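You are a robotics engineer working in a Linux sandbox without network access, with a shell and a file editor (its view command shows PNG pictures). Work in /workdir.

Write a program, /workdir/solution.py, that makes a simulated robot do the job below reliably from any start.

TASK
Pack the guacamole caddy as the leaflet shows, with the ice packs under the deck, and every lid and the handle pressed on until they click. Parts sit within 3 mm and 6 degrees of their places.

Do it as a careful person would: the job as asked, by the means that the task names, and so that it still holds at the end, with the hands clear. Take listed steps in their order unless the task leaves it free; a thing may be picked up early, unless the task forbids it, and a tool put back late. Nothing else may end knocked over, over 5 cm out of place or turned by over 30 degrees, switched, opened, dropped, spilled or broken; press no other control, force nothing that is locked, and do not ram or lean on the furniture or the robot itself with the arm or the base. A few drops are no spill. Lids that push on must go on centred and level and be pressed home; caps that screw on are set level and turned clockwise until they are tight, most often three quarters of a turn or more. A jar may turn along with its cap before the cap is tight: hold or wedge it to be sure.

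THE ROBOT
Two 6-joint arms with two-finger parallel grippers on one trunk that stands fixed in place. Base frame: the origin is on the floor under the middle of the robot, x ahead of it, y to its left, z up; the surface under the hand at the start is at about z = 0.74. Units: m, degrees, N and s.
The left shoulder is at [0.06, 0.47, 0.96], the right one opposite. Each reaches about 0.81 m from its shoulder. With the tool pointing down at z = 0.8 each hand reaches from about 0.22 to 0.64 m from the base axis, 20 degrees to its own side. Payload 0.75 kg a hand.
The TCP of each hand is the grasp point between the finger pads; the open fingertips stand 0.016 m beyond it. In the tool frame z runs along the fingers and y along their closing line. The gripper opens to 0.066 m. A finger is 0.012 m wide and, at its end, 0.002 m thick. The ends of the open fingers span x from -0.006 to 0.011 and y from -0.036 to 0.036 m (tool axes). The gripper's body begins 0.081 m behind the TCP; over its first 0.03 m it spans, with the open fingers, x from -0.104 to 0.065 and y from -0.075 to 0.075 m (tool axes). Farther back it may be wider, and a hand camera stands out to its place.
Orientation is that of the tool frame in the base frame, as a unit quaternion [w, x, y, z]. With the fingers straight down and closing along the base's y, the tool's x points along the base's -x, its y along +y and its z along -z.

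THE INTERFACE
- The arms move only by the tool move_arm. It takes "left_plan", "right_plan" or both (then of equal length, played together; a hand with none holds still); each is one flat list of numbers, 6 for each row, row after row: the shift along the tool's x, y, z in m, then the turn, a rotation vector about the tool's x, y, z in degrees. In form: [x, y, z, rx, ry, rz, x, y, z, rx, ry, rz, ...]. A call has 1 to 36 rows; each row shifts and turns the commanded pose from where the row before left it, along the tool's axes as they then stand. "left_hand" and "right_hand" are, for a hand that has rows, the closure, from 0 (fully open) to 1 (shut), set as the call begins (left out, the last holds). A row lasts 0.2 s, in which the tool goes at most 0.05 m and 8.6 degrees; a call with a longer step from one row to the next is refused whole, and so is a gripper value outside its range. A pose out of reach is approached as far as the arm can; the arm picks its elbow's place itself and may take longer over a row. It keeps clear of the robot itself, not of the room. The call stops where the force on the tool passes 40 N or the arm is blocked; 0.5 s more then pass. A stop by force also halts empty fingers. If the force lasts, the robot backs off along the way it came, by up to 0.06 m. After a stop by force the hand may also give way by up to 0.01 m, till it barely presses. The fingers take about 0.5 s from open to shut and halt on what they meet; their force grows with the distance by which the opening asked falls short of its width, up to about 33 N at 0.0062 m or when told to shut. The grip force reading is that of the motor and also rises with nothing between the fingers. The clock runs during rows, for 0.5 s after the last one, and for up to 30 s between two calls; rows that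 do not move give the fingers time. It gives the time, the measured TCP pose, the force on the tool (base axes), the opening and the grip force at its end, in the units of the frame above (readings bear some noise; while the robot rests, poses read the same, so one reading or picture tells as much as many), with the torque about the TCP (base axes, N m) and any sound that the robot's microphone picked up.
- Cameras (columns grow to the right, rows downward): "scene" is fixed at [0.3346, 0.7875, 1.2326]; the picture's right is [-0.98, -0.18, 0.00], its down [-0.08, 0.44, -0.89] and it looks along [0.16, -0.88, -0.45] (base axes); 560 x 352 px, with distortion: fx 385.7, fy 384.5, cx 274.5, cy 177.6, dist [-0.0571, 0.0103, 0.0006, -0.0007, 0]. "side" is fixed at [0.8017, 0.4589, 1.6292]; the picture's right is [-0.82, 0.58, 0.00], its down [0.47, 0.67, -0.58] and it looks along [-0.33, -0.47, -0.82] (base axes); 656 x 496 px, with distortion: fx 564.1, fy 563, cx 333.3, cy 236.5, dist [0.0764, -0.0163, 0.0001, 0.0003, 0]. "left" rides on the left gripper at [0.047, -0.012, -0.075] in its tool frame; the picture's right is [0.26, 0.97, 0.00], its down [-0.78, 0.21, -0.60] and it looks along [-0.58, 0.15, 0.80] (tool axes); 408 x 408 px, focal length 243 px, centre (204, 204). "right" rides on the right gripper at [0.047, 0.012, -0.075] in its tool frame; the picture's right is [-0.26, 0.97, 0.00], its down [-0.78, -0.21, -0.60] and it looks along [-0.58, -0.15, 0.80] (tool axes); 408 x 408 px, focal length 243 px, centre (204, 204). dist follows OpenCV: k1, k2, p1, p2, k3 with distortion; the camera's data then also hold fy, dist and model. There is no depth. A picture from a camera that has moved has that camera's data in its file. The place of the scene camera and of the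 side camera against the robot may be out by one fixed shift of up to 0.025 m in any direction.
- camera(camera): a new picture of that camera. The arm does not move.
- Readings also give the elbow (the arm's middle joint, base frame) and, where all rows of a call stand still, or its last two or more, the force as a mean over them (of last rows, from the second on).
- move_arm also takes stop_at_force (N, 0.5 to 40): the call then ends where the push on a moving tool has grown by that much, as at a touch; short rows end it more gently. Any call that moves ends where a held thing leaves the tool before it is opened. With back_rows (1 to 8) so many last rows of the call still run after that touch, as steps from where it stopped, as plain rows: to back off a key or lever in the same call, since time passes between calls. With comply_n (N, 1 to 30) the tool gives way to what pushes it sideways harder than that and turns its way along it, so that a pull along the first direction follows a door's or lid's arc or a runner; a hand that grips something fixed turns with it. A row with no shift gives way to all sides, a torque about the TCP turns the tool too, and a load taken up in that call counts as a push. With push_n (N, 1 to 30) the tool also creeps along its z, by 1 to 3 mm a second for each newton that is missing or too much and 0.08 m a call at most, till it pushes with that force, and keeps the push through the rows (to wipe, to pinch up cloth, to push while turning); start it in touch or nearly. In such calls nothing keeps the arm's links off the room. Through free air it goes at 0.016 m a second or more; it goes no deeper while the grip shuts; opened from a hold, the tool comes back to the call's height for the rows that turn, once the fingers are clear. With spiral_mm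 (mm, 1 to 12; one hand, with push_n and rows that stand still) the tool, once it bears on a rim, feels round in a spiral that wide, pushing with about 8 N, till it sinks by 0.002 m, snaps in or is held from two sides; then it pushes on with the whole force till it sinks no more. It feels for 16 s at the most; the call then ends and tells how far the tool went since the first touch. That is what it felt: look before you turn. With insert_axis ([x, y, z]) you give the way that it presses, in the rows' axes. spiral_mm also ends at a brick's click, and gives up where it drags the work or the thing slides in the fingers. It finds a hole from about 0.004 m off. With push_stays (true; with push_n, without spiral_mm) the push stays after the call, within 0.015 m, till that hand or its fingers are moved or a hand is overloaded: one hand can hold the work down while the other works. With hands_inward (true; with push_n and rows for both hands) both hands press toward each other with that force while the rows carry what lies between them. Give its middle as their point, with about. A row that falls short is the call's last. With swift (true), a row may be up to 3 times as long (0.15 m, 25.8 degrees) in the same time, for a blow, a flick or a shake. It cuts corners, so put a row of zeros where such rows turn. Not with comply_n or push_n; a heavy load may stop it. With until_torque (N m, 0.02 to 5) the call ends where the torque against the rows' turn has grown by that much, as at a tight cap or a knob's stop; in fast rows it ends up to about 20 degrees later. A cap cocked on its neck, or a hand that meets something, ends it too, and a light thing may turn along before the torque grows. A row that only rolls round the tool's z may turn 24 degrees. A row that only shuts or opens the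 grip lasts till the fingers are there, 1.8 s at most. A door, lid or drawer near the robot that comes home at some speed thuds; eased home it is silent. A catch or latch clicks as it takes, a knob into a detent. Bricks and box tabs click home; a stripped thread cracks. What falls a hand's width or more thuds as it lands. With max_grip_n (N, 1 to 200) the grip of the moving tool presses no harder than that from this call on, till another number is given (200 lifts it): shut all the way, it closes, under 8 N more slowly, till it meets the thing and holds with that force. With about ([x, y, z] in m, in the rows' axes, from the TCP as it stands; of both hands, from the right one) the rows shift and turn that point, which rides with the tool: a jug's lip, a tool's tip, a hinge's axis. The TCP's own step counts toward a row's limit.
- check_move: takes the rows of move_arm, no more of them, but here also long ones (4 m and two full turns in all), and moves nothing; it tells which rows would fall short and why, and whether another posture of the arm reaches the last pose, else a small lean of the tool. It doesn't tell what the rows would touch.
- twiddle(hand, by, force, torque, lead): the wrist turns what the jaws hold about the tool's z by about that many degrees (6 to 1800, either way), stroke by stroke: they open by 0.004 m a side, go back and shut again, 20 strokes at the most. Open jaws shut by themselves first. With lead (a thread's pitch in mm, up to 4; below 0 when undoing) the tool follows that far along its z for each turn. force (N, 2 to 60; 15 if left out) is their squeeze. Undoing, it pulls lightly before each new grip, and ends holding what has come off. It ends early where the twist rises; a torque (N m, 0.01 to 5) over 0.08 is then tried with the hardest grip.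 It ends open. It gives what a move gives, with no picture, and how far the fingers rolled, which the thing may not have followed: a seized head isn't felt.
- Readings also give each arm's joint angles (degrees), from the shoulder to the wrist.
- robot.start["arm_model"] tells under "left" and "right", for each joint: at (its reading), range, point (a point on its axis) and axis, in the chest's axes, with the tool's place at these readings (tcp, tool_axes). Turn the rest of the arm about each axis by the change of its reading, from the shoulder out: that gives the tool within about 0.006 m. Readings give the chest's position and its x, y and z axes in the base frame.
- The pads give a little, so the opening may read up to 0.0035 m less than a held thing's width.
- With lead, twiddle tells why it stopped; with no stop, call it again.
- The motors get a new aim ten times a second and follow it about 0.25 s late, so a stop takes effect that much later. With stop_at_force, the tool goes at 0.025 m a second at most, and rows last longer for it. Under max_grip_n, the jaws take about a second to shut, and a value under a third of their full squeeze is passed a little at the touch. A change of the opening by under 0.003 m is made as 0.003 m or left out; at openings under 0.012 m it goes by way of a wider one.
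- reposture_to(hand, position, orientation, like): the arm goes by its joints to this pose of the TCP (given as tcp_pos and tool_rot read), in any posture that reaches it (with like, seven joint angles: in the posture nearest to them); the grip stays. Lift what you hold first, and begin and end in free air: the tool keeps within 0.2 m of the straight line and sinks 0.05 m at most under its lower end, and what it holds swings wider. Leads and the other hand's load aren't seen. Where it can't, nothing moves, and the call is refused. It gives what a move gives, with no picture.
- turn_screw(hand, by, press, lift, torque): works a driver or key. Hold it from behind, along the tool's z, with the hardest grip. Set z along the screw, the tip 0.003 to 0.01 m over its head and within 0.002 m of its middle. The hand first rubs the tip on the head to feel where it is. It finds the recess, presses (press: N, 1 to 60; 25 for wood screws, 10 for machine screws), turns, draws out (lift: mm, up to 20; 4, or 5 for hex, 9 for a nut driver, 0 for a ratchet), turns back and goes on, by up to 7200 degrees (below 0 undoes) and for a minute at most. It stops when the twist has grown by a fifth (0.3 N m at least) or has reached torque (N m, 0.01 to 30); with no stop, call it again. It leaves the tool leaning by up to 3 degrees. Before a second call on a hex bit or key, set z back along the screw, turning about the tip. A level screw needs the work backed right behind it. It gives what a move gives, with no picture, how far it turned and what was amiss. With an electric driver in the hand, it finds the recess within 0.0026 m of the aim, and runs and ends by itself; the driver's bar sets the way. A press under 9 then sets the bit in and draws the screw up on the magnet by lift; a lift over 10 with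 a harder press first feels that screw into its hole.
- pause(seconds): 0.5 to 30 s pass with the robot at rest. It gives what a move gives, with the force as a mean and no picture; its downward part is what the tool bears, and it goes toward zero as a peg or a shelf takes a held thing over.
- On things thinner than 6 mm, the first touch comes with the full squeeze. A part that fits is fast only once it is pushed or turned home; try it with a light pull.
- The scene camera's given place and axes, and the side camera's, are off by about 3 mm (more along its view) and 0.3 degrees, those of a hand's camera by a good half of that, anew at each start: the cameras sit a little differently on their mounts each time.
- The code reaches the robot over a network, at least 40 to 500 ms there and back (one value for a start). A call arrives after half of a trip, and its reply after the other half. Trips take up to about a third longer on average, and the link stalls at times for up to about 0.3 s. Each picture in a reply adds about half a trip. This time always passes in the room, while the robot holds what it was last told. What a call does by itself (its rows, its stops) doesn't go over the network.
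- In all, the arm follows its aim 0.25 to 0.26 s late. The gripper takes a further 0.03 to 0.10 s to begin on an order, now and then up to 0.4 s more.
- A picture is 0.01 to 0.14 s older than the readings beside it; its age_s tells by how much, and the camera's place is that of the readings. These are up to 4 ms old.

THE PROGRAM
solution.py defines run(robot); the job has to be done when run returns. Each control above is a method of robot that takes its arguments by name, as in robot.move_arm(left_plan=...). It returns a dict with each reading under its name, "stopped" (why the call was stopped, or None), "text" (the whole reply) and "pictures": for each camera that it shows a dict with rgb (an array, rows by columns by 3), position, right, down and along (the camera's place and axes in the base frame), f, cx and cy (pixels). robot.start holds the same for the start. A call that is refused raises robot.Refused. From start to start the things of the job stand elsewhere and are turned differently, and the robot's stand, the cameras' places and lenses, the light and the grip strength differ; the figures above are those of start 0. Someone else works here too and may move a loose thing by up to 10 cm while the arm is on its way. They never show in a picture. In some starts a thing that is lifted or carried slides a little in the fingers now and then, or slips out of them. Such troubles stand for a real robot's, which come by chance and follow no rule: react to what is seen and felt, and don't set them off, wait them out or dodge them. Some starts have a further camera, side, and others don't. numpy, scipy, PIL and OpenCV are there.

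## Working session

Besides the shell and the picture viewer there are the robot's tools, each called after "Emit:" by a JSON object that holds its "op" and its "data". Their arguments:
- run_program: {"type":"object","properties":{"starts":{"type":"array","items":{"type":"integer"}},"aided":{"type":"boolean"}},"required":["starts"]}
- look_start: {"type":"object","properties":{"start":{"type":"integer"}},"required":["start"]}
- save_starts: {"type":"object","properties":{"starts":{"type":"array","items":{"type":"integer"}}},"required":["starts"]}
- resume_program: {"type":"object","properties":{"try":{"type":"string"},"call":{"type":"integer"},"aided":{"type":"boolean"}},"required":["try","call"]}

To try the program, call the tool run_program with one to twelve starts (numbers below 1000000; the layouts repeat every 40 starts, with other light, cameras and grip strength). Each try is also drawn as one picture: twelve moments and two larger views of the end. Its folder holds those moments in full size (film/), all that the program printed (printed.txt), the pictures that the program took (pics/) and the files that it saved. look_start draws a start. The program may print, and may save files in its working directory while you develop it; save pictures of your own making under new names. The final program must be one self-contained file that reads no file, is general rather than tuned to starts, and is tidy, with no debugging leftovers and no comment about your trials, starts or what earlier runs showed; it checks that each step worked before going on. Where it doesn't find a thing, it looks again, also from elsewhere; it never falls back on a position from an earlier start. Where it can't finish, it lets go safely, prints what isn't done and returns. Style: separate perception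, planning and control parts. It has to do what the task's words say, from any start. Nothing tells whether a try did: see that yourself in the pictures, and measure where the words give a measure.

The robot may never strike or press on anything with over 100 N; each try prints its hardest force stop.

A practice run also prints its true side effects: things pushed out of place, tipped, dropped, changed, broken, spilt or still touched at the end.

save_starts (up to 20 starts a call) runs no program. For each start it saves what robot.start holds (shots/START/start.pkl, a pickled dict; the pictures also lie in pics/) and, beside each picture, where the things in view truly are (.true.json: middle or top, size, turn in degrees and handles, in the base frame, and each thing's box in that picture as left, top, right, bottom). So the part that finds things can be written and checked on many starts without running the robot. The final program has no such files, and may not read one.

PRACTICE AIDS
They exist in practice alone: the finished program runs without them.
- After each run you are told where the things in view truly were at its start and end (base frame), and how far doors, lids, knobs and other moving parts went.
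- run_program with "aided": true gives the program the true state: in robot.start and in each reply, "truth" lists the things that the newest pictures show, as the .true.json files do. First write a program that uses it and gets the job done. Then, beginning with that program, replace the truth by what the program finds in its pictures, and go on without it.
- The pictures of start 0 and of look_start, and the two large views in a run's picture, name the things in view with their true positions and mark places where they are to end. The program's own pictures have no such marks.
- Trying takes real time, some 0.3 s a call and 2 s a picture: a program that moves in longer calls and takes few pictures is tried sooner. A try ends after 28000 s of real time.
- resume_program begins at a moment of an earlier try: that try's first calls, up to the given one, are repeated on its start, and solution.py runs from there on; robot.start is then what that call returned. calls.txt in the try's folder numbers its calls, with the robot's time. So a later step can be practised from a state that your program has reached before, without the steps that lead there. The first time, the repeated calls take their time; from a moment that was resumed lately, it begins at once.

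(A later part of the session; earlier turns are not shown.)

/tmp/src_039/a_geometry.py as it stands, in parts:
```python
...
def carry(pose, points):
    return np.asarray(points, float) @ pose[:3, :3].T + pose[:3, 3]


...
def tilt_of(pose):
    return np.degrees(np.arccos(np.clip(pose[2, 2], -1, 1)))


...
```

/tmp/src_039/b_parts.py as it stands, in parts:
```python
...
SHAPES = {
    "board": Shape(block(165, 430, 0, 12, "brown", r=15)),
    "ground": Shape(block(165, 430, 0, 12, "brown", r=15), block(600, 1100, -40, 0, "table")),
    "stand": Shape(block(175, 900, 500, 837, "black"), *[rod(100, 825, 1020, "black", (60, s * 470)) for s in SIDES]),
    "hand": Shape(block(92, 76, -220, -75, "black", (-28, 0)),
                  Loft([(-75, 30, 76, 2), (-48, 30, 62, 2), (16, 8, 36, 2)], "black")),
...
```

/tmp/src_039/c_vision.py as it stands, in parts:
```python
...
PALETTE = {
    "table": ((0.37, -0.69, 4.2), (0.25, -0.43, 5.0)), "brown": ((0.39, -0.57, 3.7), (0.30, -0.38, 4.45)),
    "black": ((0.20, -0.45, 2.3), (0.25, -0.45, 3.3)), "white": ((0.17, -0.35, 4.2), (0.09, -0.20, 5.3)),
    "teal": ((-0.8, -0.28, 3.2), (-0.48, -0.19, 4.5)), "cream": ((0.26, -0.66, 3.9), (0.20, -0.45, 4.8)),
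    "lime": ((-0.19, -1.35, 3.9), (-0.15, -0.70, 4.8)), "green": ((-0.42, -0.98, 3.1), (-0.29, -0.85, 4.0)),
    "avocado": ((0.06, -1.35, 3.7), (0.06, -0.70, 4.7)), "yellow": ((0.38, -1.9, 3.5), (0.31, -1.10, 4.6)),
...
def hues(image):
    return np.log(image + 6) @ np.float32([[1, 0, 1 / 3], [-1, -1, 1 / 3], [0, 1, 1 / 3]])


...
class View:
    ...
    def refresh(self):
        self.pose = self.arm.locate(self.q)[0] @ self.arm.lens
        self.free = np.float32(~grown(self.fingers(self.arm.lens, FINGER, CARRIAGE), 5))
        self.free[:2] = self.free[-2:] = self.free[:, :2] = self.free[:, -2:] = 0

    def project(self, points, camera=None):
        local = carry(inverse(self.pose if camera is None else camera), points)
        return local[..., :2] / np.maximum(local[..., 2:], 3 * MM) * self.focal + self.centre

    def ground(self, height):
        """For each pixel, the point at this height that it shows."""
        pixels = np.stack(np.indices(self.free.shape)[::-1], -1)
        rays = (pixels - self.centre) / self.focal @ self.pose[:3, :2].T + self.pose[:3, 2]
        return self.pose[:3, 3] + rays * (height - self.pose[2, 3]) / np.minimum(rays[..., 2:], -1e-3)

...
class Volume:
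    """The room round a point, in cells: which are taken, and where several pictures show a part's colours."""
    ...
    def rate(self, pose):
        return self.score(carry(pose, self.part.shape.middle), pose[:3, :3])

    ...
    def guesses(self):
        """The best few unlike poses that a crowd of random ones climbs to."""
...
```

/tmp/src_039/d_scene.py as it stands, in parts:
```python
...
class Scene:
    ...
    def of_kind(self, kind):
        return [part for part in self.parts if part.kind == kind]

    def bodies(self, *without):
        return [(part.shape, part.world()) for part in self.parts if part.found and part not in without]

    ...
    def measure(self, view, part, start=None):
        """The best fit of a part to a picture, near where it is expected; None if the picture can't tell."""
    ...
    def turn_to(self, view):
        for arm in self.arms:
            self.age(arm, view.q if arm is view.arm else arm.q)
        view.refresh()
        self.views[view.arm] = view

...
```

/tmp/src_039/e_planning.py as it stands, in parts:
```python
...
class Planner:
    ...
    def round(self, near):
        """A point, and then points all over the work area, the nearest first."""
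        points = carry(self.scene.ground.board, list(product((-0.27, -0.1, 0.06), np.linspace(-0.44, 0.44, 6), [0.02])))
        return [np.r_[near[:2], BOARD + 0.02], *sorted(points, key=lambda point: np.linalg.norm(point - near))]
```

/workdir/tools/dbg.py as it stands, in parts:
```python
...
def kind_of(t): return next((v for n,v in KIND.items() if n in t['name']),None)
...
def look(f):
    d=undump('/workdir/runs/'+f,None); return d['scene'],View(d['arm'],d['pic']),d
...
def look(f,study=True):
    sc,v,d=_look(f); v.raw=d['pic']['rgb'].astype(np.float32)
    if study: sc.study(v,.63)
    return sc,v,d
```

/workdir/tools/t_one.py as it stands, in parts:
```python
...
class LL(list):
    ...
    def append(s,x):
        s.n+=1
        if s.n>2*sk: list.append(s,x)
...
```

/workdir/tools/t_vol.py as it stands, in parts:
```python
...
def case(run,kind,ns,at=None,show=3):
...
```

Emit:
{"op": "run_program", "data": {"starts": [21,22,23,24,25,26,27,28,29,30], "aided": true}}

```text
start 21: the program ran to its end; ended at 1211 s after 646 calls; force stops 0; side effects: none; picture: runs/039_start21/film.png
truly, at the start (base frame, m): blue ice pack middle [0.466, 0.319, 0.761], turned -132.0 degrees; blue ice pack middle [0.456, 0.115, 0.761], turned 33.0 degrees; white cup deck middle [0.65, 0.195, 0.765], turned -90.0 degrees; guacamole tub middle [0.472, -0.022, 0.777], turned 0.0 degrees; red tomato cup middle [0.63, -0.305, 0.777], turned -90.0 degrees; purple onion cup middle [0.712, -0.305, 0.777], turned -90.0 degrees; green cilantro cup middle [0.63, -0.39, 0.777], turned -90.0 degrees; yellow corn cup middle [0.712, -0.39, 0.777], turned -90.0 degrees; orange chili shaker middle [0.59, -0.455, 0.8], turned -90.0 degrees; green tub cover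 middle [0.443, -0.16, 0.764], turned 90.0 degrees; white cup lid middle [0.546, -0.305, 0.764], turned -90.0 degrees; white cup lid middle [0.546, -0.392, 0.764], turned -90.0 degrees; white cup lid middle [0.443, -0.282, 0.764], turned -49.0 degrees; white cup lid middle [0.44, -0.381, 0.764], turned 101.0 degrees; carrying handle middle [0.59, -0.508, 0.825], turned 0.0 degrees; teal caddy base middle [0.62, -0.1, 0.78], turned -90.0 degrees
truly, at the end (base frame, m): blue ice pack middle [0.481, -0.047, 0.765], turned 117.0 degrees; blue ice pack middle [0.55, -0.186, 0.765], turned -64.0 degrees; white cup deck middle [0.516, -0.116, 0.8], turned -64.0 degrees; guacamole tub middle [0.48, -0.042, 0.803], turned -64.0 degrees; red tomato cup middle [0.556, -0.115, 0.803], turned -64.0 degrees; purple onion cup middle [0.588, -0.179, 0.803], turned -63.0 degrees; green cilantro cup middle [0.491, -0.146, 0.803], turned -63.0 degrees; yellow corn cup middle [0.523, -0.211, 0.803], turned -91.0 degrees; orange chili shaker middle [0.503, -0.091, 0.804], turned 41.0 degrees; green tub cover middle [0.48, -0.042, 0.834], turned -63.0 degrees; white cup lid middle [0.491, -0.146, 0.834], turned -19.0 degrees; white cup lid middle [0.523, -0.211, 0.834], turned -49.0 degrees; white cup lid middle [0.588, -0.179, 0.834], turned -51.0 degrees; white cup lid middle [0.556, -0.115, 0.834], turned 128.0 degrees; carrying handle middle [0.515, -0.116, 0.855], turned 116.0 degrees; red tape gun middle [0.424, 0.569, 0.769], turned 10.0 degrees
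The caddy is packed.
calls 646 pics 148 t 1210.9 real 1956 cpu 84

start 22: the program ran to its end; ended at 1250 s after 731 calls; force stops 0; side effects: none; picture: runs/039_start22/film.png
truly, at the start (base frame, m): blue ice pack middle [0.418, 0.292, 0.76], turned -114.0 degrees; blue ice pack middle [0.457, 0.197, 0.761], turned 90.0 degrees; white cup deck middle [0.65, 0.245, 0.765], turned -90.0 degrees; guacamole tub middle [0.468, 0.042, 0.777], turned 138.0 degrees; red tomato cup middle [0.63, -0.255, 0.777], turned -90.0 degrees; purple onion cup middle [0.712, -0.255, 0.777], turned -90.0 degrees; green cilantro cup middle [0.63, -0.34, 0.777], turned -90.0 degrees; yellow corn cup middle [0.721, -0.377, 0.777], turned 92.0 degrees; orange chili shaker middle [0.59, -0.405, 0.8], turned -90.0 degrees; green tub cover middle [0.443, -0.141, 0.764], turned 12.0 degrees; white cup lid middle [0.546, -0.255, 0.764], turned -90.0 degrees; white cup lid middle [0.546, -0.342, 0.764], turned -90.0 degrees; white cup lid middle [0.459, -0.255, 0.764], turned -90.0 degrees; white cup lid middle [0.459, -0.342, 0.764], turned -90.0 degrees; carrying handle middle [0.59, -0.458, 0.825], turned 0.0 degrees; long walnut board middle [0.59, -0.05, 0.758], turned -90.0 degrees
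truly, at the end (base frame, m): blue ice pack middle [0.555, -0.145, 0.765], turned 119.0 degrees; blue ice pack middle [0.479, -0.011, 0.765], turned -61.0 degrees; white cup deck middle [0.518, -0.077, 0.8], turned -61.0 degrees; guacamole tub middle [0.479, -0.005, 0.803], turned -61.0 degrees; red tomato cup middle [0.558, -0.075, 0.803], turned -78.0 degrees; purple onion cup middle [0.592, -0.136, 0.803], turned -75.0 degrees; green cilantro cup middle [0.495, -0.109, 0.803], turned -60.0 degrees; yellow corn cup middle [0.531, -0.171, 0.803], turned -180.0 degrees; orange chili shaker middle [0.504, -0.053, 0.804], turned 45.0 degrees; green tub cover middle [0.479, -0.005, 0.834], turned 119.0 degrees; white cup lid middle [0.531, -0.171, 0.834], turned -15.0 degrees; white cup lid middle [0.495, -0.109, 0.834], turned -31.0 degrees; white cup lid middle [0.592, -0.136, 0.834], turned -136.0 degrees; white cup lid middle [0.558, -0.075, 0.834], turned 14.0 degrees; carrying handle middle [0.518, -0.078, 0.855], turned 119.0 degrees; red tape gun middle [0.424, 0.619, 0.769], turned 10.0 degrees
Trying again: the ice left the fingers
Trying again: the yellow left the fingers
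The caddy is packed.
calls 731 pics 177 t 1249.7 real 2160 cpu 100

start 23: the program ran to its end; ended at 1591 s after 910 calls; force stops 0; side effects: none; picture: runs/039_start23/film.png
truly, at the start (base frame, m): blue ice pack middle [0.469, 0.244, 0.761], turned 91.0 degrees; blue ice pack middle [0.423, 0.149, 0.761], turned 116.0 degrees; white cup deck middle [0.65, 0.145, 0.765], turned -90.0 degrees; guacamole tub middle [0.454, -0.069, 0.777], turned -158.0 degrees; red tomato cup middle [0.63, -0.355, 0.777], turned -90.0 degrees; purple onion cup middle [0.712, -0.355, 0.777], turned -90.0 degrees; green cilantro cup middle [0.63, -0.44, 0.777], turned -90.0 degrees; yellow corn cup middle [0.715, -0.459, 0.777], turned 139.0 degrees; orange chili shaker middle [0.59, -0.505, 0.8], turned -90.0 degrees; green tub cover middle [0.421, -0.204, 0.763], turned 75.0 degrees; white cup lid middle [0.546, -0.355, 0.764], turned -90.0 degrees; white cup lid middle [0.546, -0.442, 0.764], turned -90.0 degrees; white cup lid middle [0.464, -0.332, 0.764], turned -93.0 degrees; white cup lid middle [0.459, -0.442, 0.764], turned -90.0 degrees; carrying handle middle [0.59, -0.558, 0.825], turned 0.0 degrees; long walnut board middle [0.59, -0.15, 0.758], turned -90.0 degrees
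truly, at the end (base frame, m): blue ice pack middle [0.475, -0.096, 0.765], turned -61.0 degrees; blue ice pack middle [0.548, -0.233, 0.765], turned -62.0 degrees; white cup deck middle [0.511, -0.164, 0.8], turned -62.0 degrees; guacamole tub middle [0.472, -0.091, 0.803], turned 118.0 degrees; red tomato cup middle [0.551, -0.16, 0.803], turned -62.0 degrees; purple onion cup middle [0.584, -0.224, 0.803], turned -77.0 degrees; green cilantro cup middle [0.488, -0.194, 0.803], turned -76.0 degrees; yellow corn cup middle [0.521, -0.259, 0.803], turned 169.0 degrees; orange chili shaker middle [0.497, -0.138, 0.804], turned -152.0 degrees; green tub cover middle [0.472, -0.091, 0.834], turned 119.0 degrees; white cup lid middle [0.488, -0.194, 0.834], turned -76.0 degrees; white cup lid middle [0.521, -0.258, 0.834], turned -45.0 degrees; white cup lid middle [0.584, -0.224, 0.834], turned -94.0 degrees; white cup lid middle [0.551, -0.16, 0.834], turned -62.0 degrees; carrying handle middle [0.512, -0.164, 0.855], turned 118.0 degrees; red tape gun middle [0.424, 0.519, 0.769], turned 10.0 degrees
Trying again: the deck left the fingers
Trying again: the deck left the fingers
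Trying again: the tub left the fingers
The caddy is packed.
calls 910 pics 217 t 1590.9 real 2561 cpu 123

start 24: the program ran to its end; ended at 1194 s after 656 calls; force stops 0; side effects: none; picture: runs/039_start24/film.png
truly, at the start (base frame, m): blue ice pack middle [0.431, 0.313, 0.761], turned -160.0 degrees; blue ice pack middle [0.467, 0.152, 0.761], turned 165.0 degrees; white cup deck middle [0.65, 0.195, 0.765], turned -90.0 degrees; guacamole tub middle [0.472, -0.022, 0.777], turned 0.0 degrees; red tomato cup middle [0.63, -0.305, 0.777], turned -90.0 degrees; purple onion cup middle [0.712, -0.305, 0.777], turned -90.0 degrees; green cilantro cup middle [0.63, -0.39, 0.777], turned -90.0 degrees; yellow corn cup middle [0.702, -0.413, 0.777], turned -144.0 degrees; orange chili shaker middle [0.59, -0.455, 0.8], turned -90.0 degrees; green tub cover middle [0.419, -0.221, 0.763], turned -94.0 degrees; white cup lid middle [0.546, -0.305, 0.764], turned -90.0 degrees; white cup lid middle [0.546, -0.392, 0.764], turned -90.0 degrees; white cup lid middle [0.434, -0.298, 0.764], turned 86.0 degrees; white cup lid middle [0.435, -0.43, 0.764], turned -161.0 degrees; carrying handle middle [0.59, -0.508, 0.825], turned 0.0 degrees; long walnut board middle [0.59, -0.1, 0.758], turned -90.0 degrees
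truly, at the end (base frame, m): blue ice pack middle [0.537, -0.204, 0.765], turned 108.0 degrees; blue ice pack middle [0.489, -0.057, 0.765], turned 108.0 degrees; white cup deck middle [0.513, -0.13, 0.8], turned -72.0 degrees; guacamole tub middle [0.488, -0.053, 0.803], turned -73.0 degrees; red tomato cup middle [0.551, -0.135, 0.803], turned -73.0 degrees; purple onion cup middle [0.574, -0.203, 0.803], turned -41.0 degrees; green cilantro cup middle [0.484, -0.157, 0.803], turned -71.0 degrees; yellow corn cup middle [0.505, -0.225, 0.803], turned -94.0 degrees; orange chili shaker middle [0.503, -0.103, 0.804], turned 32.0 degrees; green tub cover middle [0.488, -0.053, 0.834], turned 108.0 degrees; white cup lid middle [0.484, -0.157, 0.834], turned 33.0 degrees; white cup lid middle [0.505, -0.225, 0.834], turned -40.0 degrees; white cup lid middle [0.551, -0.135, 0.834], turned 89.0 degrees; white cup lid middle [0.574, -0.203, 0.834], turned -9.0 degrees; carrying handle middle [0.513, -0.13, 0.855], turned 108.0 degrees; red tape gun middle [0.424, 0.569, 0.769], turned 10.0 degrees
Trying again: the ice has moved
The caddy is packed.
calls 656 pics 159 t 1193.5 real 1862 cpu 77

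start 25: the program ran to its end; ended at 1076 s after 621 calls; force stops 0; side effects: none; picture: runs/039_start25/film.png
truly, at the start (base frame, m): blue ice pack middle [0.502, 0.324, 0.761], turned 2.0 degrees; blue ice pack middle [0.5, 0.12, 0.761], turned 0.0 degrees; white cup deck middle [0.65, 0.195, 0.765], turned -90.0 degrees; guacamole tub middle [0.459, -0.008, 0.777], turned 5.0 degrees; red tomato cup middle [0.63, -0.305, 0.777], turned -90.0 degrees; purple onion cup middle [0.712, -0.305, 0.777], turned -90.0 degrees; green cilantro cup middle [0.63, -0.39, 0.777], turned -90.0 degrees; yellow corn cup middle [0.722, -0.437, 0.777], turned 51.0 degrees; orange chili shaker middle [0.59, -0.455, 0.8], turned -90.0 degrees; green tub cover middle [0.472, -0.178, 0.764], turned 0.0 degrees; white cup lid middle [0.546, -0.305, 0.764], turned -90.0 degrees; white cup lid middle [0.546, -0.392, 0.764], turned -90.0 degrees; white cup lid middle [0.459, -0.305, 0.764], turned -90.0 degrees; white cup lid middle [0.416, -0.398, 0.761], turned -124.0 degrees; carrying handle middle [0.59, -0.508, 0.825], turned 0.0 degrees; long walnut board middle [0.59, -0.1, 0.758], turned -90.0 degrees
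truly, at the end (base frame, m): blue ice pack middle [0.476, -0.056, 0.765], turned -62.0 degrees; blue ice pack middle [0.548, -0.193, 0.765], turned -63.0 degrees; white cup deck middle [0.512, -0.124, 0.8], turned -62.0 degrees; guacamole tub middle [0.472, -0.052, 0.803], turned -62.0 degrees; red tomato cup middle [0.55, -0.121, 0.803], turned -77.0 degrees; purple onion cup middle [0.584, -0.185, 0.803], turned -76.0 degrees; green cilantro cup middle [0.488, -0.155, 0.803], turned -61.0 degrees; yellow corn cup middle [0.522, -0.219, 0.803], turned 153.0 degrees; orange chili shaker middle [0.497, -0.099, 0.804], turned 42.0 degrees; green tub cover middle [0.472, -0.052, 0.834], turned 118.0 degrees; white cup lid middle [0.488, -0.155, 0.834], turned -19.0 degrees; white cup lid middle [0.522, -0.219, 0.834], turned -46.0 degrees; white cup lid middle [0.584, -0.185, 0.834], turned -76.0 degrees; white cup lid middle [0.55, -0.121, 0.834], turned 114.0 degrees; carrying handle middle [0.511, -0.125, 0.855], turned 118.0 degrees; red tape gun middle [0.424, 0.569, 0.769], turned 10.0 degrees
The caddy is packed.
calls 621 pics 153 t 1076.0 real 1787 cpu 84

start 26: the program ran to its end; ended at 1189 s after 670 calls; force stops 0; side effects: none; picture: runs/039_start26/film.png
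truly, at the start (base frame, m): blue ice pack middle [0.429, 0.261, 0.761], turned -57.0 degrees; blue ice pack middle [0.452, 0.12, 0.761], turned 148.0 degrees; white cup deck middle [0.65, 0.195, 0.765], turned -90.0 degrees; guacamole tub middle [0.472, -0.022, 0.777], turned 0.0 degrees; red tomato cup middle [0.647, -0.295, 0.777], turned -179.0 degrees; purple onion cup middle [0.712, -0.305, 0.777], turned -90.0 degrees; green cilantro cup middle [0.63, -0.39, 0.777], turned -90.0 degrees; yellow corn cup middle [0.712, -0.39, 0.777], turned -90.0 degrees; orange chili shaker middle [0.59, -0.455, 0.8], turned -90.0 degrees; green tub cover middle [0.472, -0.178, 0.764], turned 0.0 degrees; white cup lid middle [0.546, -0.305, 0.764], turned -90.0 degrees; white cup lid middle [0.546, -0.392, 0.764], turned -90.0 degrees; white cup lid middle [0.449, -0.294, 0.764], turned 82.0 degrees; white cup lid middle [0.459, -0.392, 0.764], turned -90.0 degrees; carrying handle middle [0.59, -0.508, 0.825], turned 0.0 degrees; long walnut board middle [0.59, -0.1, 0.758], turned -90.0 degrees
truly, at the end (base frame, m): blue ice pack middle [0.552, -0.187, 0.765], turned 118.0 degrees; blue ice pack middle [0.48, -0.05, 0.765], turned 118.0 degrees; white cup deck middle [0.516, -0.118, 0.8], turned -62.0 degrees; guacamole tub middle [0.478, -0.045, 0.803], turned -63.0 degrees; red tomato cup middle [0.555, -0.115, 0.803], turned -164.0 degrees; purple onion cup middle [0.589, -0.179, 0.803], turned -75.0 degrees; green cilantro cup middle [0.491, -0.15, 0.803], turned -59.0 degrees; yellow corn cup middle [0.526, -0.213, 0.803], turned -93.0 degrees; orange chili shaker middle [0.502, -0.093, 0.805], turned 41.0 degrees; green tub cover middle [0.478, -0.045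, 0.834], turned 117.0 degrees; white cup lid middle [0.491, -0.15, 0.834], turned -36.0 degrees; white cup lid middle [0.526, -0.213, 0.834], turned -47.0 degrees; white cup lid middle [0.555, -0.115, 0.834], turned 94.0 degrees; white cup lid middle [0.589, -0.179, 0.834], turned -76.0 degrees; carrying handle middle [0.515, -0.119, 0.855], turned 117.0 degrees; red tape gun middle [0.424, 0.569, 0.769], turned 10.0 degrees
Trying again: the purple is not where it was
The caddy is packed.
calls 670 pics 159 t 1189.1 real 2007 cpu 85

start 27: the program ran to its end; ended at 1202 s after 681 calls; force stops 0; side effects: none; picture: runs/039_start27/film.png
truly, at the start (base frame, m): blue ice pack middle [0.501, 0.308, 0.761], turned -130.0 degrees; blue ice pack middle [0.475, 0.13, 0.761], turned 42.0 degrees; white cup deck middle [0.65, 0.195, 0.765], turned -90.0 degrees; guacamole tub middle [0.456, -0.003, 0.777], turned 133.0 degrees; red tomato cup middle [0.641, -0.318, 0.777], turned 71.0 degrees; purple onion cup middle [0.712, -0.305, 0.777], turned -90.0 degrees; green cilantro cup middle [0.63, -0.39, 0.777], turned -90.0 degrees; yellow corn cup middle [0.704, -0.42, 0.777], turned 23.0 degrees; orange chili shaker middle [0.59, -0.455, 0.8], turned -90.0 degrees; green tub cover middle [0.472, -0.178, 0.764], turned 0.0 degrees; white cup lid middle [0.546, -0.305, 0.764], turned -90.0 degrees; white cup lid middle [0.546, -0.392, 0.764], turned -90.0 degrees; white cup lid middle [0.459, -0.305, 0.764], turned -90.0 degrees; white cup lid middle [0.419, -0.383, 0.763], turned -158.0 degrees; carrying handle middle [0.59, -0.508, 0.825], turned 0.0 degrees; long walnut board middle [0.59, -0.1, 0.758], turned -90.0 degrees
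truly, at the end (base frame, m): blue ice pack middle [0.48, -0.05, 0.765], turned 118.0 degrees; blue ice pack middle [0.553, -0.186, 0.765], turned -61.0 degrees; white cup deck middle [0.516, -0.119, 0.8], turned -62.0 degrees; guacamole tub middle [0.478, -0.046, 0.803], turned 118.0 degrees; red tomato cup middle [0.556, -0.116, 0.803], turned 68.0 degrees; purple onion cup middle [0.59, -0.18, 0.803], turned -76.0 degrees; green cilantro cup middle [0.492, -0.15, 0.803], turned -60.0 degrees; yellow corn cup middle [0.526, -0.213, 0.803], turned 82.0 degrees; orange chili shaker middle [0.502, -0.092, 0.804], turned 43.0 degrees; green tub cover middle [0.478, -0.046, 0.834], turned 118.0 degrees; white cup lid middle [0.492, -0.15, 0.834], turned -18.0 degrees; white cup lid middle [0.526, -0.213, 0.834], turned -47.0 degrees; white cup lid middle [0.59, -0.18, 0.834], turned -92.0 degrees; white cup lid middle [0.556, -0.116, 0.834], turned 47.0 degrees; carrying handle middle [0.516, -0.118, 0.855], turned 118.0 degrees; red tape gun middle [0.424, 0.569, 0.769], turned 10.0 degrees
The caddy is packed.
calls 681 pics 164 t 1201.7 real 2046 cpu 85

start 28: the program ran to its end; ended at 2568 s after 1027 calls; force stops 0; side effects: none; picture: runs/039_start28/film.png
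truly, at the start (base frame, m): blue ice pack middle [0.47, 0.304, 0.761], turned 129.0 degrees; blue ice pack middle [0.5, 0.12, 0.761], turned 0.0 degrees; white cup deck middle [0.65, 0.195, 0.765], turned -90.0 degrees; guacamole tub middle [0.359, 0.119, 0.767], turned 8.0 degrees; red tomato cup middle [0.63, -0.305, 0.777], turned -90.0 degrees; purple onion cup middle [0.712, -0.305, 0.777], turned -90.0 degrees; green cilantro cup middle [0.63, -0.39, 0.777], turned -90.0 degrees; yellow corn cup middle [0.696, -0.42, 0.777], turned 171.0 degrees; orange chili shaker middle [0.59, -0.455, 0.8], turned -90.0 degrees; green tub cover middle [0.416, -0.059, 0.762], turned -14.0 degrees; white cup lid middle [0.534, -0.301, 0.764], turned 178.0 degrees; white cup lid middle [0.546, -0.392, 0.764], turned -90.0 degrees; white cup lid middle [0.459, -0.305, 0.764], turned -90.0 degrees; white cup lid middle [0.436, -0.209, 0.764], turned -127.0 degrees; carrying handle middle [0.59, -0.508, 0.825], turned 0.0 degrees; long walnut board middle [0.59, -0.1, 0.758], turned -90.0 degrees
truly, at the end (base frame, m): blue ice pack middle [0.562, -0.174, 0.765], turned -63.0 degrees; blue ice pack middle [0.491, -0.037, 0.765], turned -63.0 degrees; white cup deck middle [0.527, -0.105, 0.8], turned -63.0 degrees; guacamole tub middle [0.361, 0.119, 0.767], turned 11.0 degrees; red tomato cup middle [0.63, -0.305, 0.777], turned -90.0 degrees; purple onion cup middle [0.712, -0.305, 0.777], turned -90.0 degrees; green cilantro cup middle [0.63, -0.39, 0.777], turned -90.0 degrees; yellow corn cup middle [0.696, -0.42, 0.777], turned 171.0 degrees; orange chili shaker middle [0.59, -0.455, 0.8], turned -90.0 degrees; green tub cover middle [0.331, -0.31, 0.752], turned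 0.0 degrees; white cup lid middle [0.534, -0.301, 0.764], turned 178.0 degrees; white cup lid middle [0.546, -0.392, 0.764], turned -90.0 degrees; white cup lid middle [0.459, -0.305, 0.764], turned -90.0 degrees; white cup lid middle [0.436, -0.209, 0.764], turned -127.0 degrees; carrying handle middle [0.59, -0.508, 0.825], turned 0.0 degrees; red tape gun middle [0.424, 0.569, 0.769], turned 10.0 degrees
Trying again: the tub is nowhere to be seen
Trying again: the tub is nowhere to be seen
Trying again: the tub is nowhere to be seen
Trying again: the tub is nowhere to be seen
Trying again: the tub is nowhere to be seen
Trying again: the tub is nowhere to be seen
Trying again: the tub is nowhere to be seen
Trying again: the tub is nowhere to be seen
Trying again: the tub is nowhere to be seen
Trying again: the tub is nowhere to be seen
Trying again: the tub is nowhere to be seen
Trying again: the tub is nowhere to be seen
Not packed: tub, red, purple, green, yellow, cover, lid, lid, lid, lid, shaker, handle.
calls 1027 pics 376 t 2567.8 real 2880 cpu 205

start 29: the program ran to its end; ended at 1317 s after 708 calls; force stops 0; side effects: none; picture: runs/039_start29/film.png
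truly, at the start (base frame, m): blue ice pack middle [0.509, 0.308, 0.761], turned 28.0 degrees; blue ice pack middle [0.481, 0.171, 0.761], turned 13.0 degrees; white cup deck middle [0.65, 0.195, 0.765], turned -90.0 degrees; guacamole tub middle [0.467, 0.026, 0.777], turned 0.0 degrees; red tomato cup middle [0.63, -0.305, 0.777], turned -90.0 degrees; purple onion cup middle [0.705, -0.298, 0.777], turned -2.0 degrees; green cilantro cup middle [0.63, -0.39, 0.777], turned -90.0 degrees; yellow corn cup middle [0.712, -0.39, 0.777], turned -90.0 degrees; orange chili shaker middle [0.59, -0.455, 0.8], turned -90.0 degrees; green tub cover middle [0.443, -0.16, 0.764], turned -53.0 degrees; white cup lid middle [0.546, -0.305, 0.764], turned -90.0 degrees; white cup lid middle [0.546, -0.392, 0.764], turned -90.0 degrees; white cup lid middle [0.414, -0.315, 0.761], turned 51.0 degrees; white cup lid middle [0.445, -0.406, 0.764], turned -102.0 degrees; carrying handle middle [0.59, -0.508, 0.825], turned 0.0 degrees; teal caddy base middle [0.62, -0.1, 0.78], turned -90.0 degrees
truly, at the end (base frame, m): blue ice pack middle [0.496, -0.057, 0.765], turned -73.0 degrees; blue ice pack middle [0.54, -0.205, 0.765], turned -74.0 degrees; white cup deck middle [0.519, -0.132, 0.8], turned -73.0 degrees; guacamole tub middle [0.495, -0.054, 0.803], turned -74.0 degrees; red tomato cup middle [0.559, -0.136, 0.803], turned -72.0 degrees; purple onion cup middle [0.578, -0.206, 0.803], turned -17.0 degrees; green cilantro cup middle [0.489, -0.158, 0.803], turned -68.0 degrees; yellow corn cup middle [0.51, -0.226, 0.803], turned -103.0 degrees; orange chili shaker middle [0.509, -0.104, 0.804], turned 31.0 degrees; green tub cover middle [0.495, -0.054, 0.834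], turned -74.0 degrees; white cup lid middle [0.489, -0.158, 0.834], turned 33.0 degrees; white cup lid middle [0.51, -0.226, 0.834], turned -43.0 degrees; white cup lid middle [0.559, -0.136, 0.834], turned -83.0 degrees; white cup lid middle [0.578, -0.206, 0.834], turned -72.0 degrees; carrying handle middle [0.518, -0.131, 0.855], turned 107.0 degrees; red tape gun middle [0.424, 0.569, 0.769], turned 10.0 degrees
Trying again: the fingers met something 13 mm short of the tub
The caddy is packed.
calls 708 pics 166 t 1316.5 real 2243 cpu 92

start 30: the program ran to its end; ended at 1131 s after 585 calls; force stops 0; side effects: none; picture: runs/039_start30/film.png
truly, at the start (base frame, m): blue ice pack middle [0.426, 0.271, 0.761], turned -15.0 degrees; blue ice pack middle [0.499, 0.128, 0.761], turned 159.0 degrees; white cup deck middle [0.65, 0.145, 0.765], turned -90.0 degrees; guacamole tub middle [0.444, -0.079, 0.777], turned -132.0 degrees; red tomato cup middle [0.63, -0.355, 0.777], turned -90.0 degrees; purple onion cup middle [0.712, -0.355, 0.777], turned -90.0 degrees; green cilantro cup middle [0.63, -0.44, 0.777], turned -90.0 degrees; yellow corn cup middle [0.732, -0.437, 0.777], turned 158.0 degrees; orange chili shaker middle [0.59, -0.505, 0.8], turned -90.0 degrees; green tub cover middle [0.431, -0.232, 0.764], turned -166.0 degrees; white cup lid middle [0.546, -0.355, 0.764], turned -90.0 degrees; white cup lid middle [0.546, -0.442, 0.764], turned -90.0 degrees; white cup lid middle [0.459, -0.355, 0.764], turned -90.0 degrees; white cup lid middle [0.437, -0.437, 0.764], turned -23.0 degrees; carrying handle middle [0.59, -0.558, 0.825], turned 0.0 degrees; long walnut board middle [0.59, -0.15, 0.758], turned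 -90.0 degrees
truly, at the end (base frame, m): blue ice pack middle [0.549, -0.238, 0.765], turned -63.0 degrees; blue ice pack middle [0.478, -0.1, 0.765], turned 117.0 degrees; white cup deck middle [0.514, -0.168, 0.8], turned -63.0 degrees; guacamole tub middle [0.476, -0.094, 0.803], turned 117.0 degrees; red tomato cup middle [0.552, -0.166, 0.803], turned -78.0 degrees; purple onion cup middle [0.585, -0.23, 0.803], turned -78.0 degrees; green cilantro cup middle [0.488, -0.198, 0.803], turned -75.0 degrees; yellow corn cup middle [0.522, -0.263, 0.803], turned -130.0 degrees; orange chili shaker middle [0.5, -0.142, 0.804], turned -153.0 degrees; green tub cover middle [0.476, -0.094, 0.834], turned 117.0 degrees; white cup lid middle [0.488, -0.198, 0.834], turned -31.0 degrees; white cup lid middle [0.522, -0.263, 0.834], turned -47.0 degrees; white cup lid middle [0.585, -0.23, 0.834], turned -77.0 degrees; white cup lid middle [0.552, -0.166, 0.834], turned 5.0 degrees; carrying handle middle [0.513, -0.169, 0.855], turned 117.0 degrees; red tape gun middle [0.424, 0.519, 0.769], turned 10.0 degrees
The caddy is packed.
calls 585 pics 145 t 1130.6 real 1808 cpu 82
```

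```bash
cd /workdir/runs; grep "FALLEN\|survey missing" 039_start28/log.txt | cut -c1-190 | head -8; ls 039_start28/fall*.jpg | head -5; grep -c . 039_start28/log.txt; grep "^#" 039_start28/log.txt | head -24 | cut -c1-100
```

```text
survey missing ['tub', 'cover']
  #23 FALLEN tub 3 False [500.   0. 777.] tilt 0.0 []
  #39 FALLEN tub 3 False [500.   0. 777.] tilt 0.0 tub:20/0.50 []
  #55 FALLEN tub 3 False [500.   0. 777.] tilt 0.0 []
  #287 FALLEN tub 3 False [500.   0. 777.] tilt 0.0 tub:24/0.56 []
  #305 FALLEN tub 3 False [500.   0. 777.] tilt 0.0 tub:66/0.53 tub:104/0.50 tub:55/0.38 []
  #321 FALLEN tub 3 False [500.   0. 777.] tilt 0.0 tub:32/0.66 tub:32/0.64 tub:26/0.63 []
  #328 FALLEN tub 3 False [500.   0. 777.] tilt 0.0 tub:90/0.44 []
039_start28/fall023.jpg
039_start28/fall039.jpg
039_start28/fall055.jpg
039_start28/fall1004.jpg
039_start28/fall287.jpg
2598
#16 t26 inspect tub  True
#16 t26 visit left   
#19 t50 visit left   
#21 t55 visit left   
#23 t59 inspect tub  False
#23 t59 visit right   
#26 t71 inspect tub  False
#26 t71 visit right   
#28 t75 inspect tub  False
#28 t75 visit left   
#31 t84 inspect tub  False
#31 t84 visit right   
#34 t92 visit left   
#37 t102 visit left   
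#39 t105 inspect tub  False
#39 t105 visit right   
#42 t116 inspect tub  False
#42 t116 visit left   
#45 t124 inspect tub  False
#45 t124 visit right   
#48 t133 inspect tub  False
#48 t133 visit left   
#51 t141 visit left   
#53 t145 visit left   
```

View /workdir/runs/039_start28/survey.jpg

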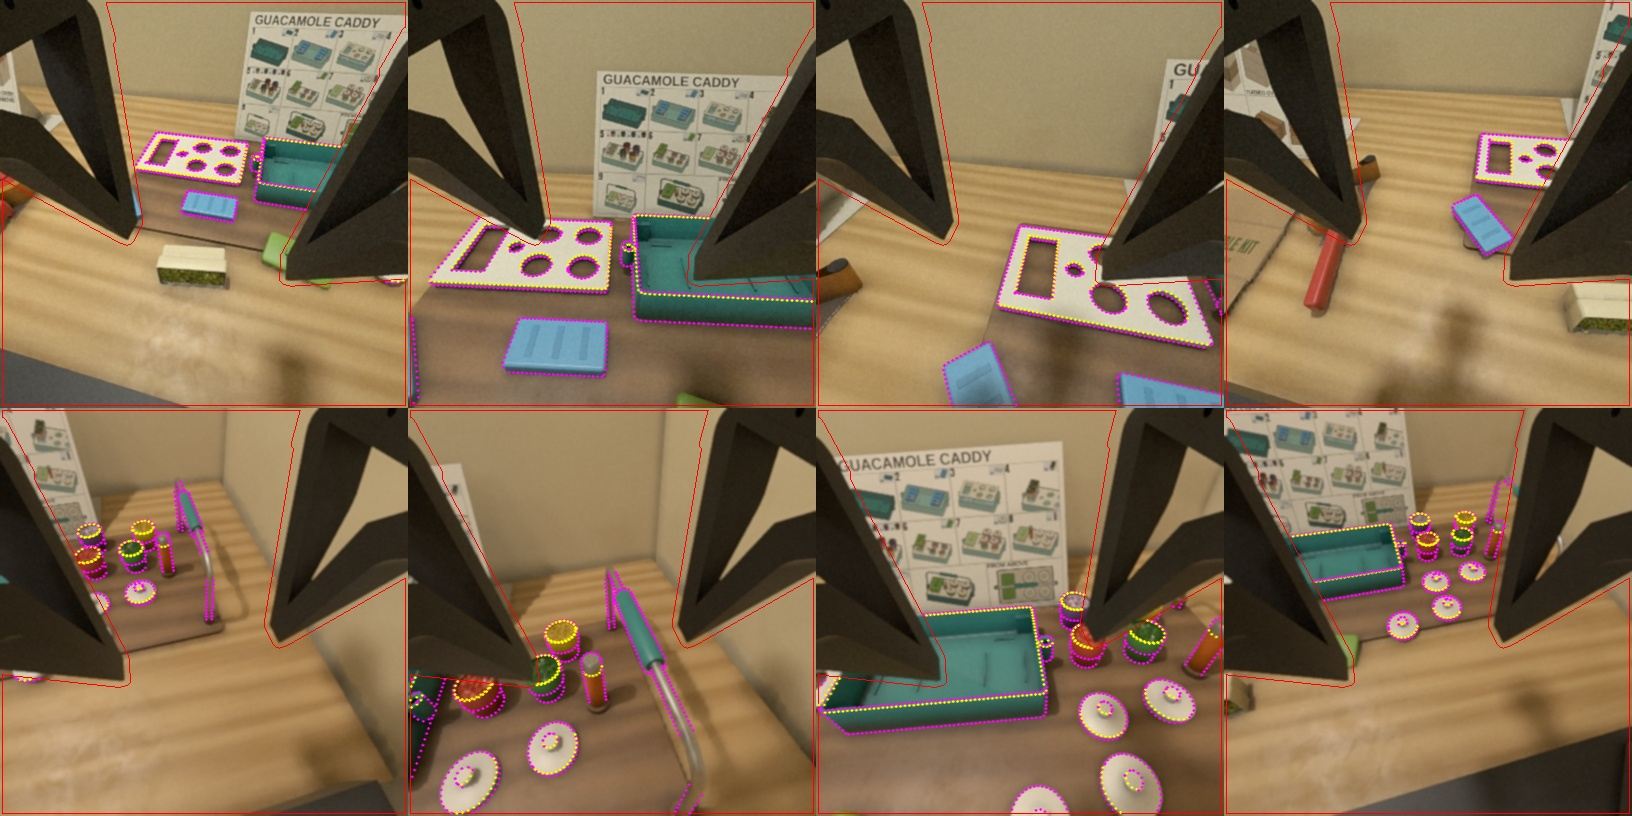

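```bash
cd /workdir/runs/039_start28; python -c "
import cv2,glob,numpy as np
fs=sorted(glob.glob('look0[0-9][0-9].jpg'))[:24]
ims=[cv2.putText(cv2.resize(cv2.imread(f),(250,250),interpolation=cv2.INTER_AREA),f[4:7],(5,20),0,.7,(255,255,255),2) for f in fs]
cv2.imwrite('/workdir/view/a.jpg',np.vstack([np.hstack(ims[i:i+6]) for i in range(0,24,6)]))"
```

```text
(no output)
```

View /workdir/view/a.jpg

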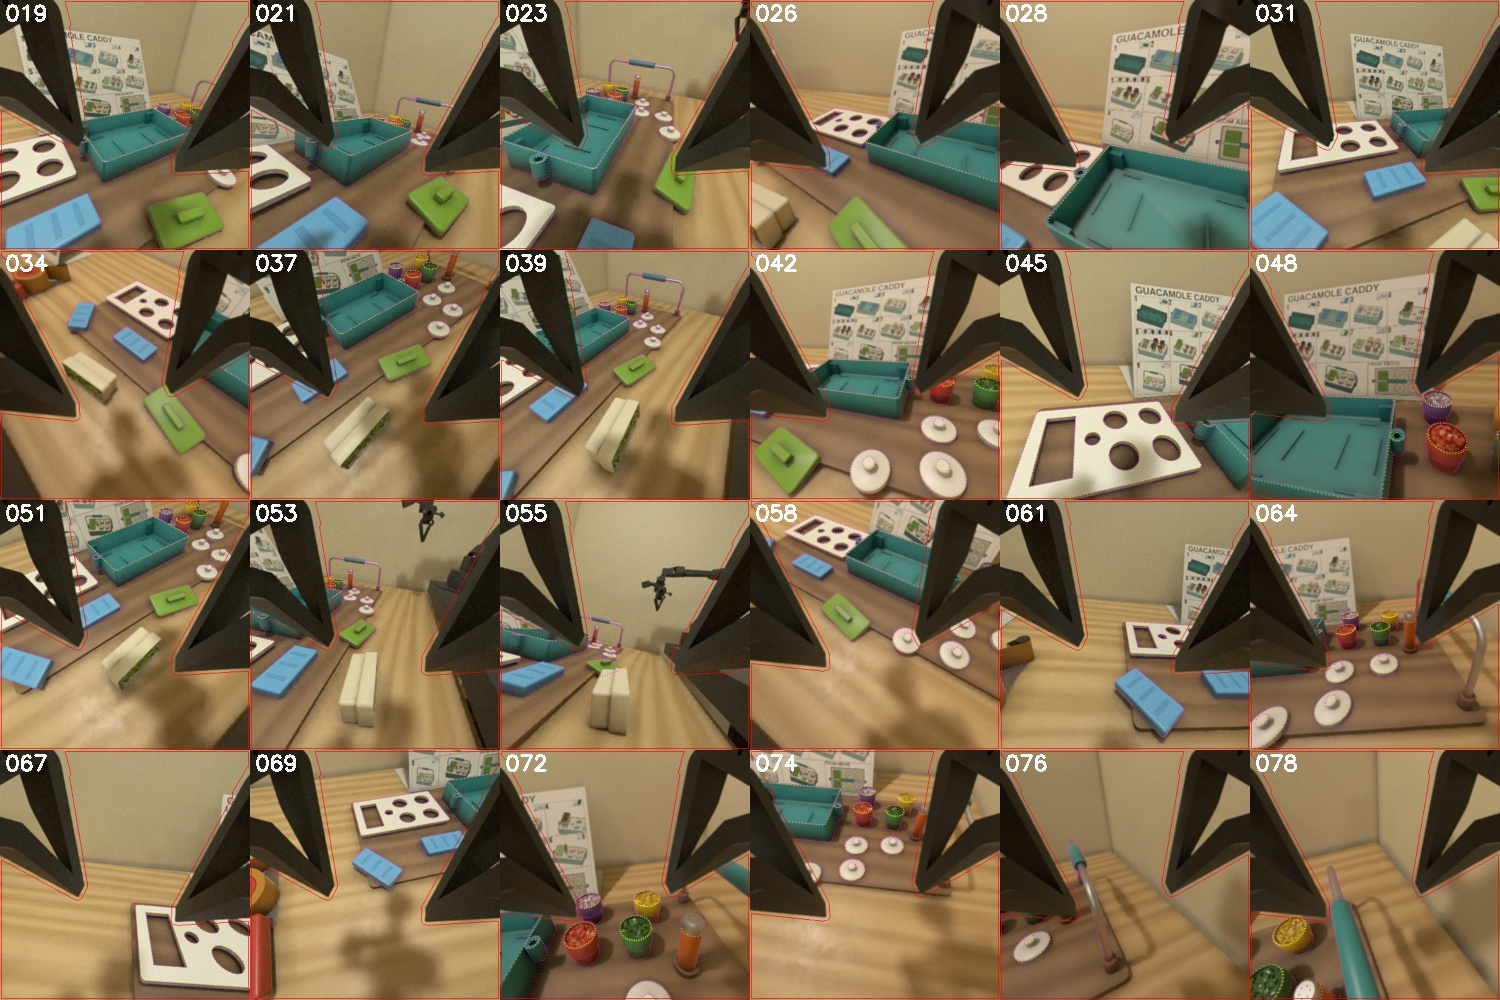

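```bash
cd /workdir/tools; cat t_vol.py | head -40; cat > x.py <<'E'
from dbg import *
R='039_start28/look%03d.pkl'
def trio(ns):
    sc,v,d=look(R%ns[-1]); arm={a.side:a for a in sc.arms}; views=[]
    for n in ns[:-1]:
        s2,v2,d2=look(R%n,False); v2.arm=arm[v2.arm.side]; v2.refresh(); views.append(v2)
    return sc,views+[v],d
ims=[]
for ns in ((34,37,39),(51,53,55)):
    sc,views,d=trio(ns); tub=sc.of_kind('tub')[0]
    for v in views:
        c=v.chance; ims.append(np.vstack([v.image[::-1,::-1,::-1],(np.dstack([c['cream'],c['avocado'],c['white']])*255)[::-1,::-1]]))
    print([ (t['centre'],t['yaw'],t['tilt']) for t in d['truth'] if kind_of(t)=='tub'])
    vol=Volume(views,tub,np.array([.36,.12,.77]),sc.bodies(),(SHAPES['ground'],sc.ground.board))
    for p in vol.guesses(): print(carry(p,tub.shape.middle)*1000,tilt_of(p),'%.2f'%vol.rate(p))
    for v in views:
        uv=v.project(np.array([[.359,.119,.794],[.30,.2,.74]])); print(hues(v.image)[int(uv[0,1]),int(uv[0,0])]-v.arm.cast, v.arm.cast)
cv2.imwrite('/workdir/view/a.jpg',cv2.resize(np.hstack(ims),None,fx=.6,fy=.6))
E
python x.py
```

```text
from dbg import *
def views_of(run,ns):
    ds=[undump('/workdir/runs/%s/look%03d.pkl'%(run,n),None) for n in ns]; sc=ds[-1]['scene']; V=[]
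    for d in ds:
        arm=next(a for a in sc.arms if a.side==d['arm'].side); q,w=arm.q,arm.width; arm.q,arm.width=d['arm'].q,d['arm'].width
        V.append(View(arm,d['pic'])); arm.q,arm.width=q,w
    return sc,V,sum((d['truth'] or [] for d in ds),[])
def case(run,kind,ns,at=None,show=3):
    sc,V,T=views_of(run,ns)
    part=min(sc.of_kind(kind),key=lambda p:np.linalg.norm(p.centre()[:2]-at) if at else p.found)
    sc.lose(part); t0=time.time(); R=[]
    s0=Scene.search
    def search(self,views,part,guesses,least,weigh=lambda m,p:m):
        def w(m,p): r=weigh(m,p); R.append((r,m,carry(p,part.shape.middle)*1000,tilt_of(p))); return r
        s0(self,views,part,guesses,least,w)
    Scene.search=search; point=np.r_[at,.76] if at else part.centre(); sc.rummage(V,part,point); Scene.search=s0
    print(run,kind,'%.1fs'%(time.time()-t0),part.found,{(tuple(t['centre']),t['tilt']) for t in T if kind_of(t)==kind and np.linalg.norm(t['centre']-point)<.15})
    out=[]
    for r in sorted(R,key=lambda r:-r[0]):
        if all(np.linalg.norm(r[2]-o[2])>4 or abs(r[3]-o[3])>8 for o in out): out.append(r)
    print('   ',*['%.1f/m%.1f %s t%.0f |'%(a,m,c.round(),t) for a,m,c,t in out[:show]])
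    return np.hstack([(v.refresh(),overlay(v,sc.bodies(),1))[1] for v in V])
if __name__=='__main__':
    case('025_start20','ice',[109,111,113]); case('025_start20','ice',[115,117,119]); case('025_start14','lid',[448,450],[.37,-.36])
[([0.359, 0.119, 0.767], 8.0, 83)]
[275.72 228.83 761.48] 0.9020487702816408 0.00
[264.79 213.91 761.64] 0.21818716981994388 0.00
[263.74 224.52 761.81] 1.29649104916534 0.00
[284.71 248.12 761.85] 2.7438978961300884 0.00
[271.75 226.81 762.28] 80.54764253887295 0.00
[269.12 251.93 762.4 ] 5.578881488866686 0.00
[259.03 247.14 762.76] 82.68897771666174 0.00
[279.2  257.02 764.39] 77.26721928577284 0.00
[ 0.17 -0.38  5.1 ] [-0.04  0.1   0.04]
[ 0.18 -0.41  4.84] [-0.08  0.1   0.11]
[ 0.16 -0.38  5.1 ] [-0.08  0.1   0.11]
[([0.359, 0.119, 0.767], 8.0, 83)]
[250.81 311.69 773.24] 45.116103937136714 0.00
[248.73 338.79 781.29] 27.249843630177967 0.00
[247.46 330.34 790.95] 84.77726149641843 0.00
[257.76 324.83 791.1 ] 83.8613540956707 0.00
[248.3  311.4  792.33] 88.39712606932801 0.00
[193.36 251.32 795.94] 85.19241884955744 0.00
[533.49 204.3  797.18] 81.04680706271823 0.00
[218.24 285.01 798.28] 101.10199756500198 0.00
[ 0.16 -0.39  5.09] [-0.08  0.1   0.11]
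[ 0.16 -0.38  5.12] [-0.08  0.1   0.11]
[ 0.16 -0.38  5.07] [-0.08  0.1   0.11][ WARN:0@3.671] global loadsave.cpp:1063 imwrite_ Unsupported depth image for selected encoder is fallbacked to CV_8U.
```

View /workdir/view/a.jpg

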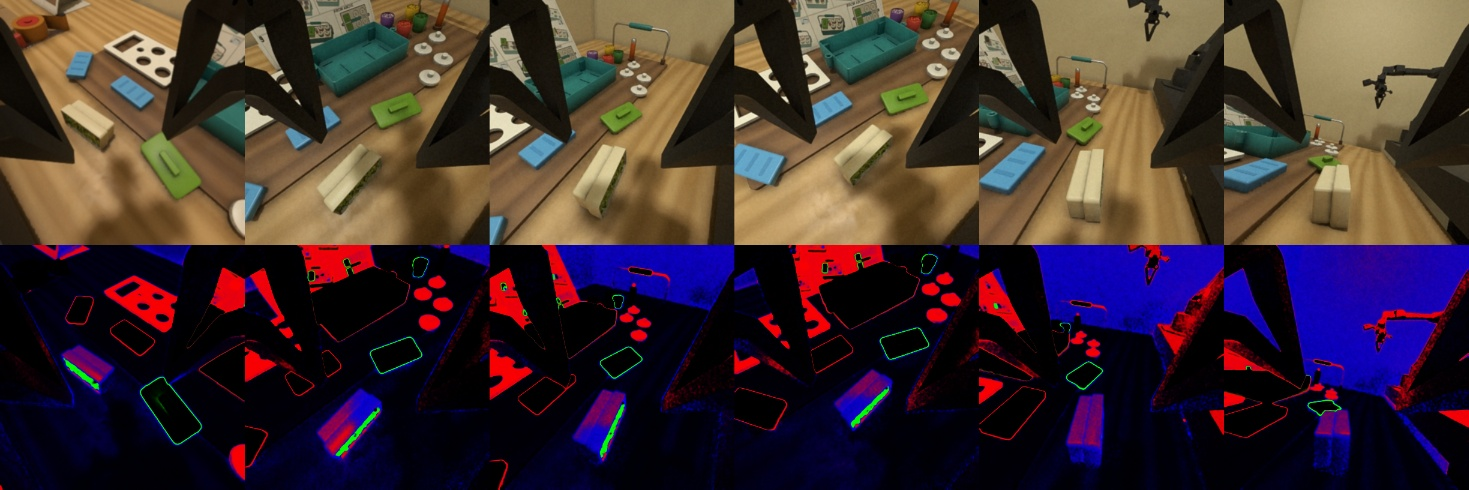

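```bash
cd /workdir/tools; cat > y.py <<'E'
from dbg import *
import glob,collections
S=collections.defaultdict(list)
old=PALETTE['cream']
for f in sorted(glob.glob('/workdir/runs/039_*/look*.pkl'))[5::24]:
    r={}
    for k,tone in enumerate((old,old+((0.16,-0.38,5.1),))):
        PALETTE['cream']=tone
        sc,v,d=look(f[14:],False); sc.turn_to(v)
        for i,p in enumerate(sc.parts):
            if p.found and p.kind in('lid','deck','tub'):
                fit=sc.measure(v,p)
                if fit and fit.count>30: r.setdefault((p.kind,i),[]).append(fit.support)
    for (k,i),s in r.items():
        if len(s)==2: S[k].append(s)
for k,s in S.items(): s=np.array(s); print(k,len(s),s.mean(0).round(3).tolist(),(s[:,1]-s[:,0]).min())
E
python y.py; cat > x.py <<'E'
from t_vol import *
PALETTE['cream']+=((0.16,-0.38,5.1),)
a=case('039_start28','tub',[34,37,39],[.35,.1]); b=case('039_start28','tub',[51,53,55],[.35,.1])
cv2.imwrite('/workdir/view/a.jpg',np.vstack([a,b]))
E
python x.py
```

```text
lid 64 [0.79, 0.786] -0.020779366533193122
deck 46 [0.911, 0.908] -0.005673843399062073
tub 13 [0.829, 0.829] 0.0
039_start28 tub 3.2s True {((0.359, 0.119, 0.767), 83)}
    12.7/m11.1 [357. 120. 765.] t83 | 3.0/m3.8 [357. 121. 767.] t5 | 2.0/m3.2 [359. 115. 767.] t83 |
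039_start28 tub 2.6s True {((0.359, 0.119, 0.767), 83)}
    9.6/m9.9 [357. 120. 767.] t83 | 3.8/m5.2 [359. 105. 765.] t83 | 3.6/m4.9 [358. 116. 767.] t96 |
```

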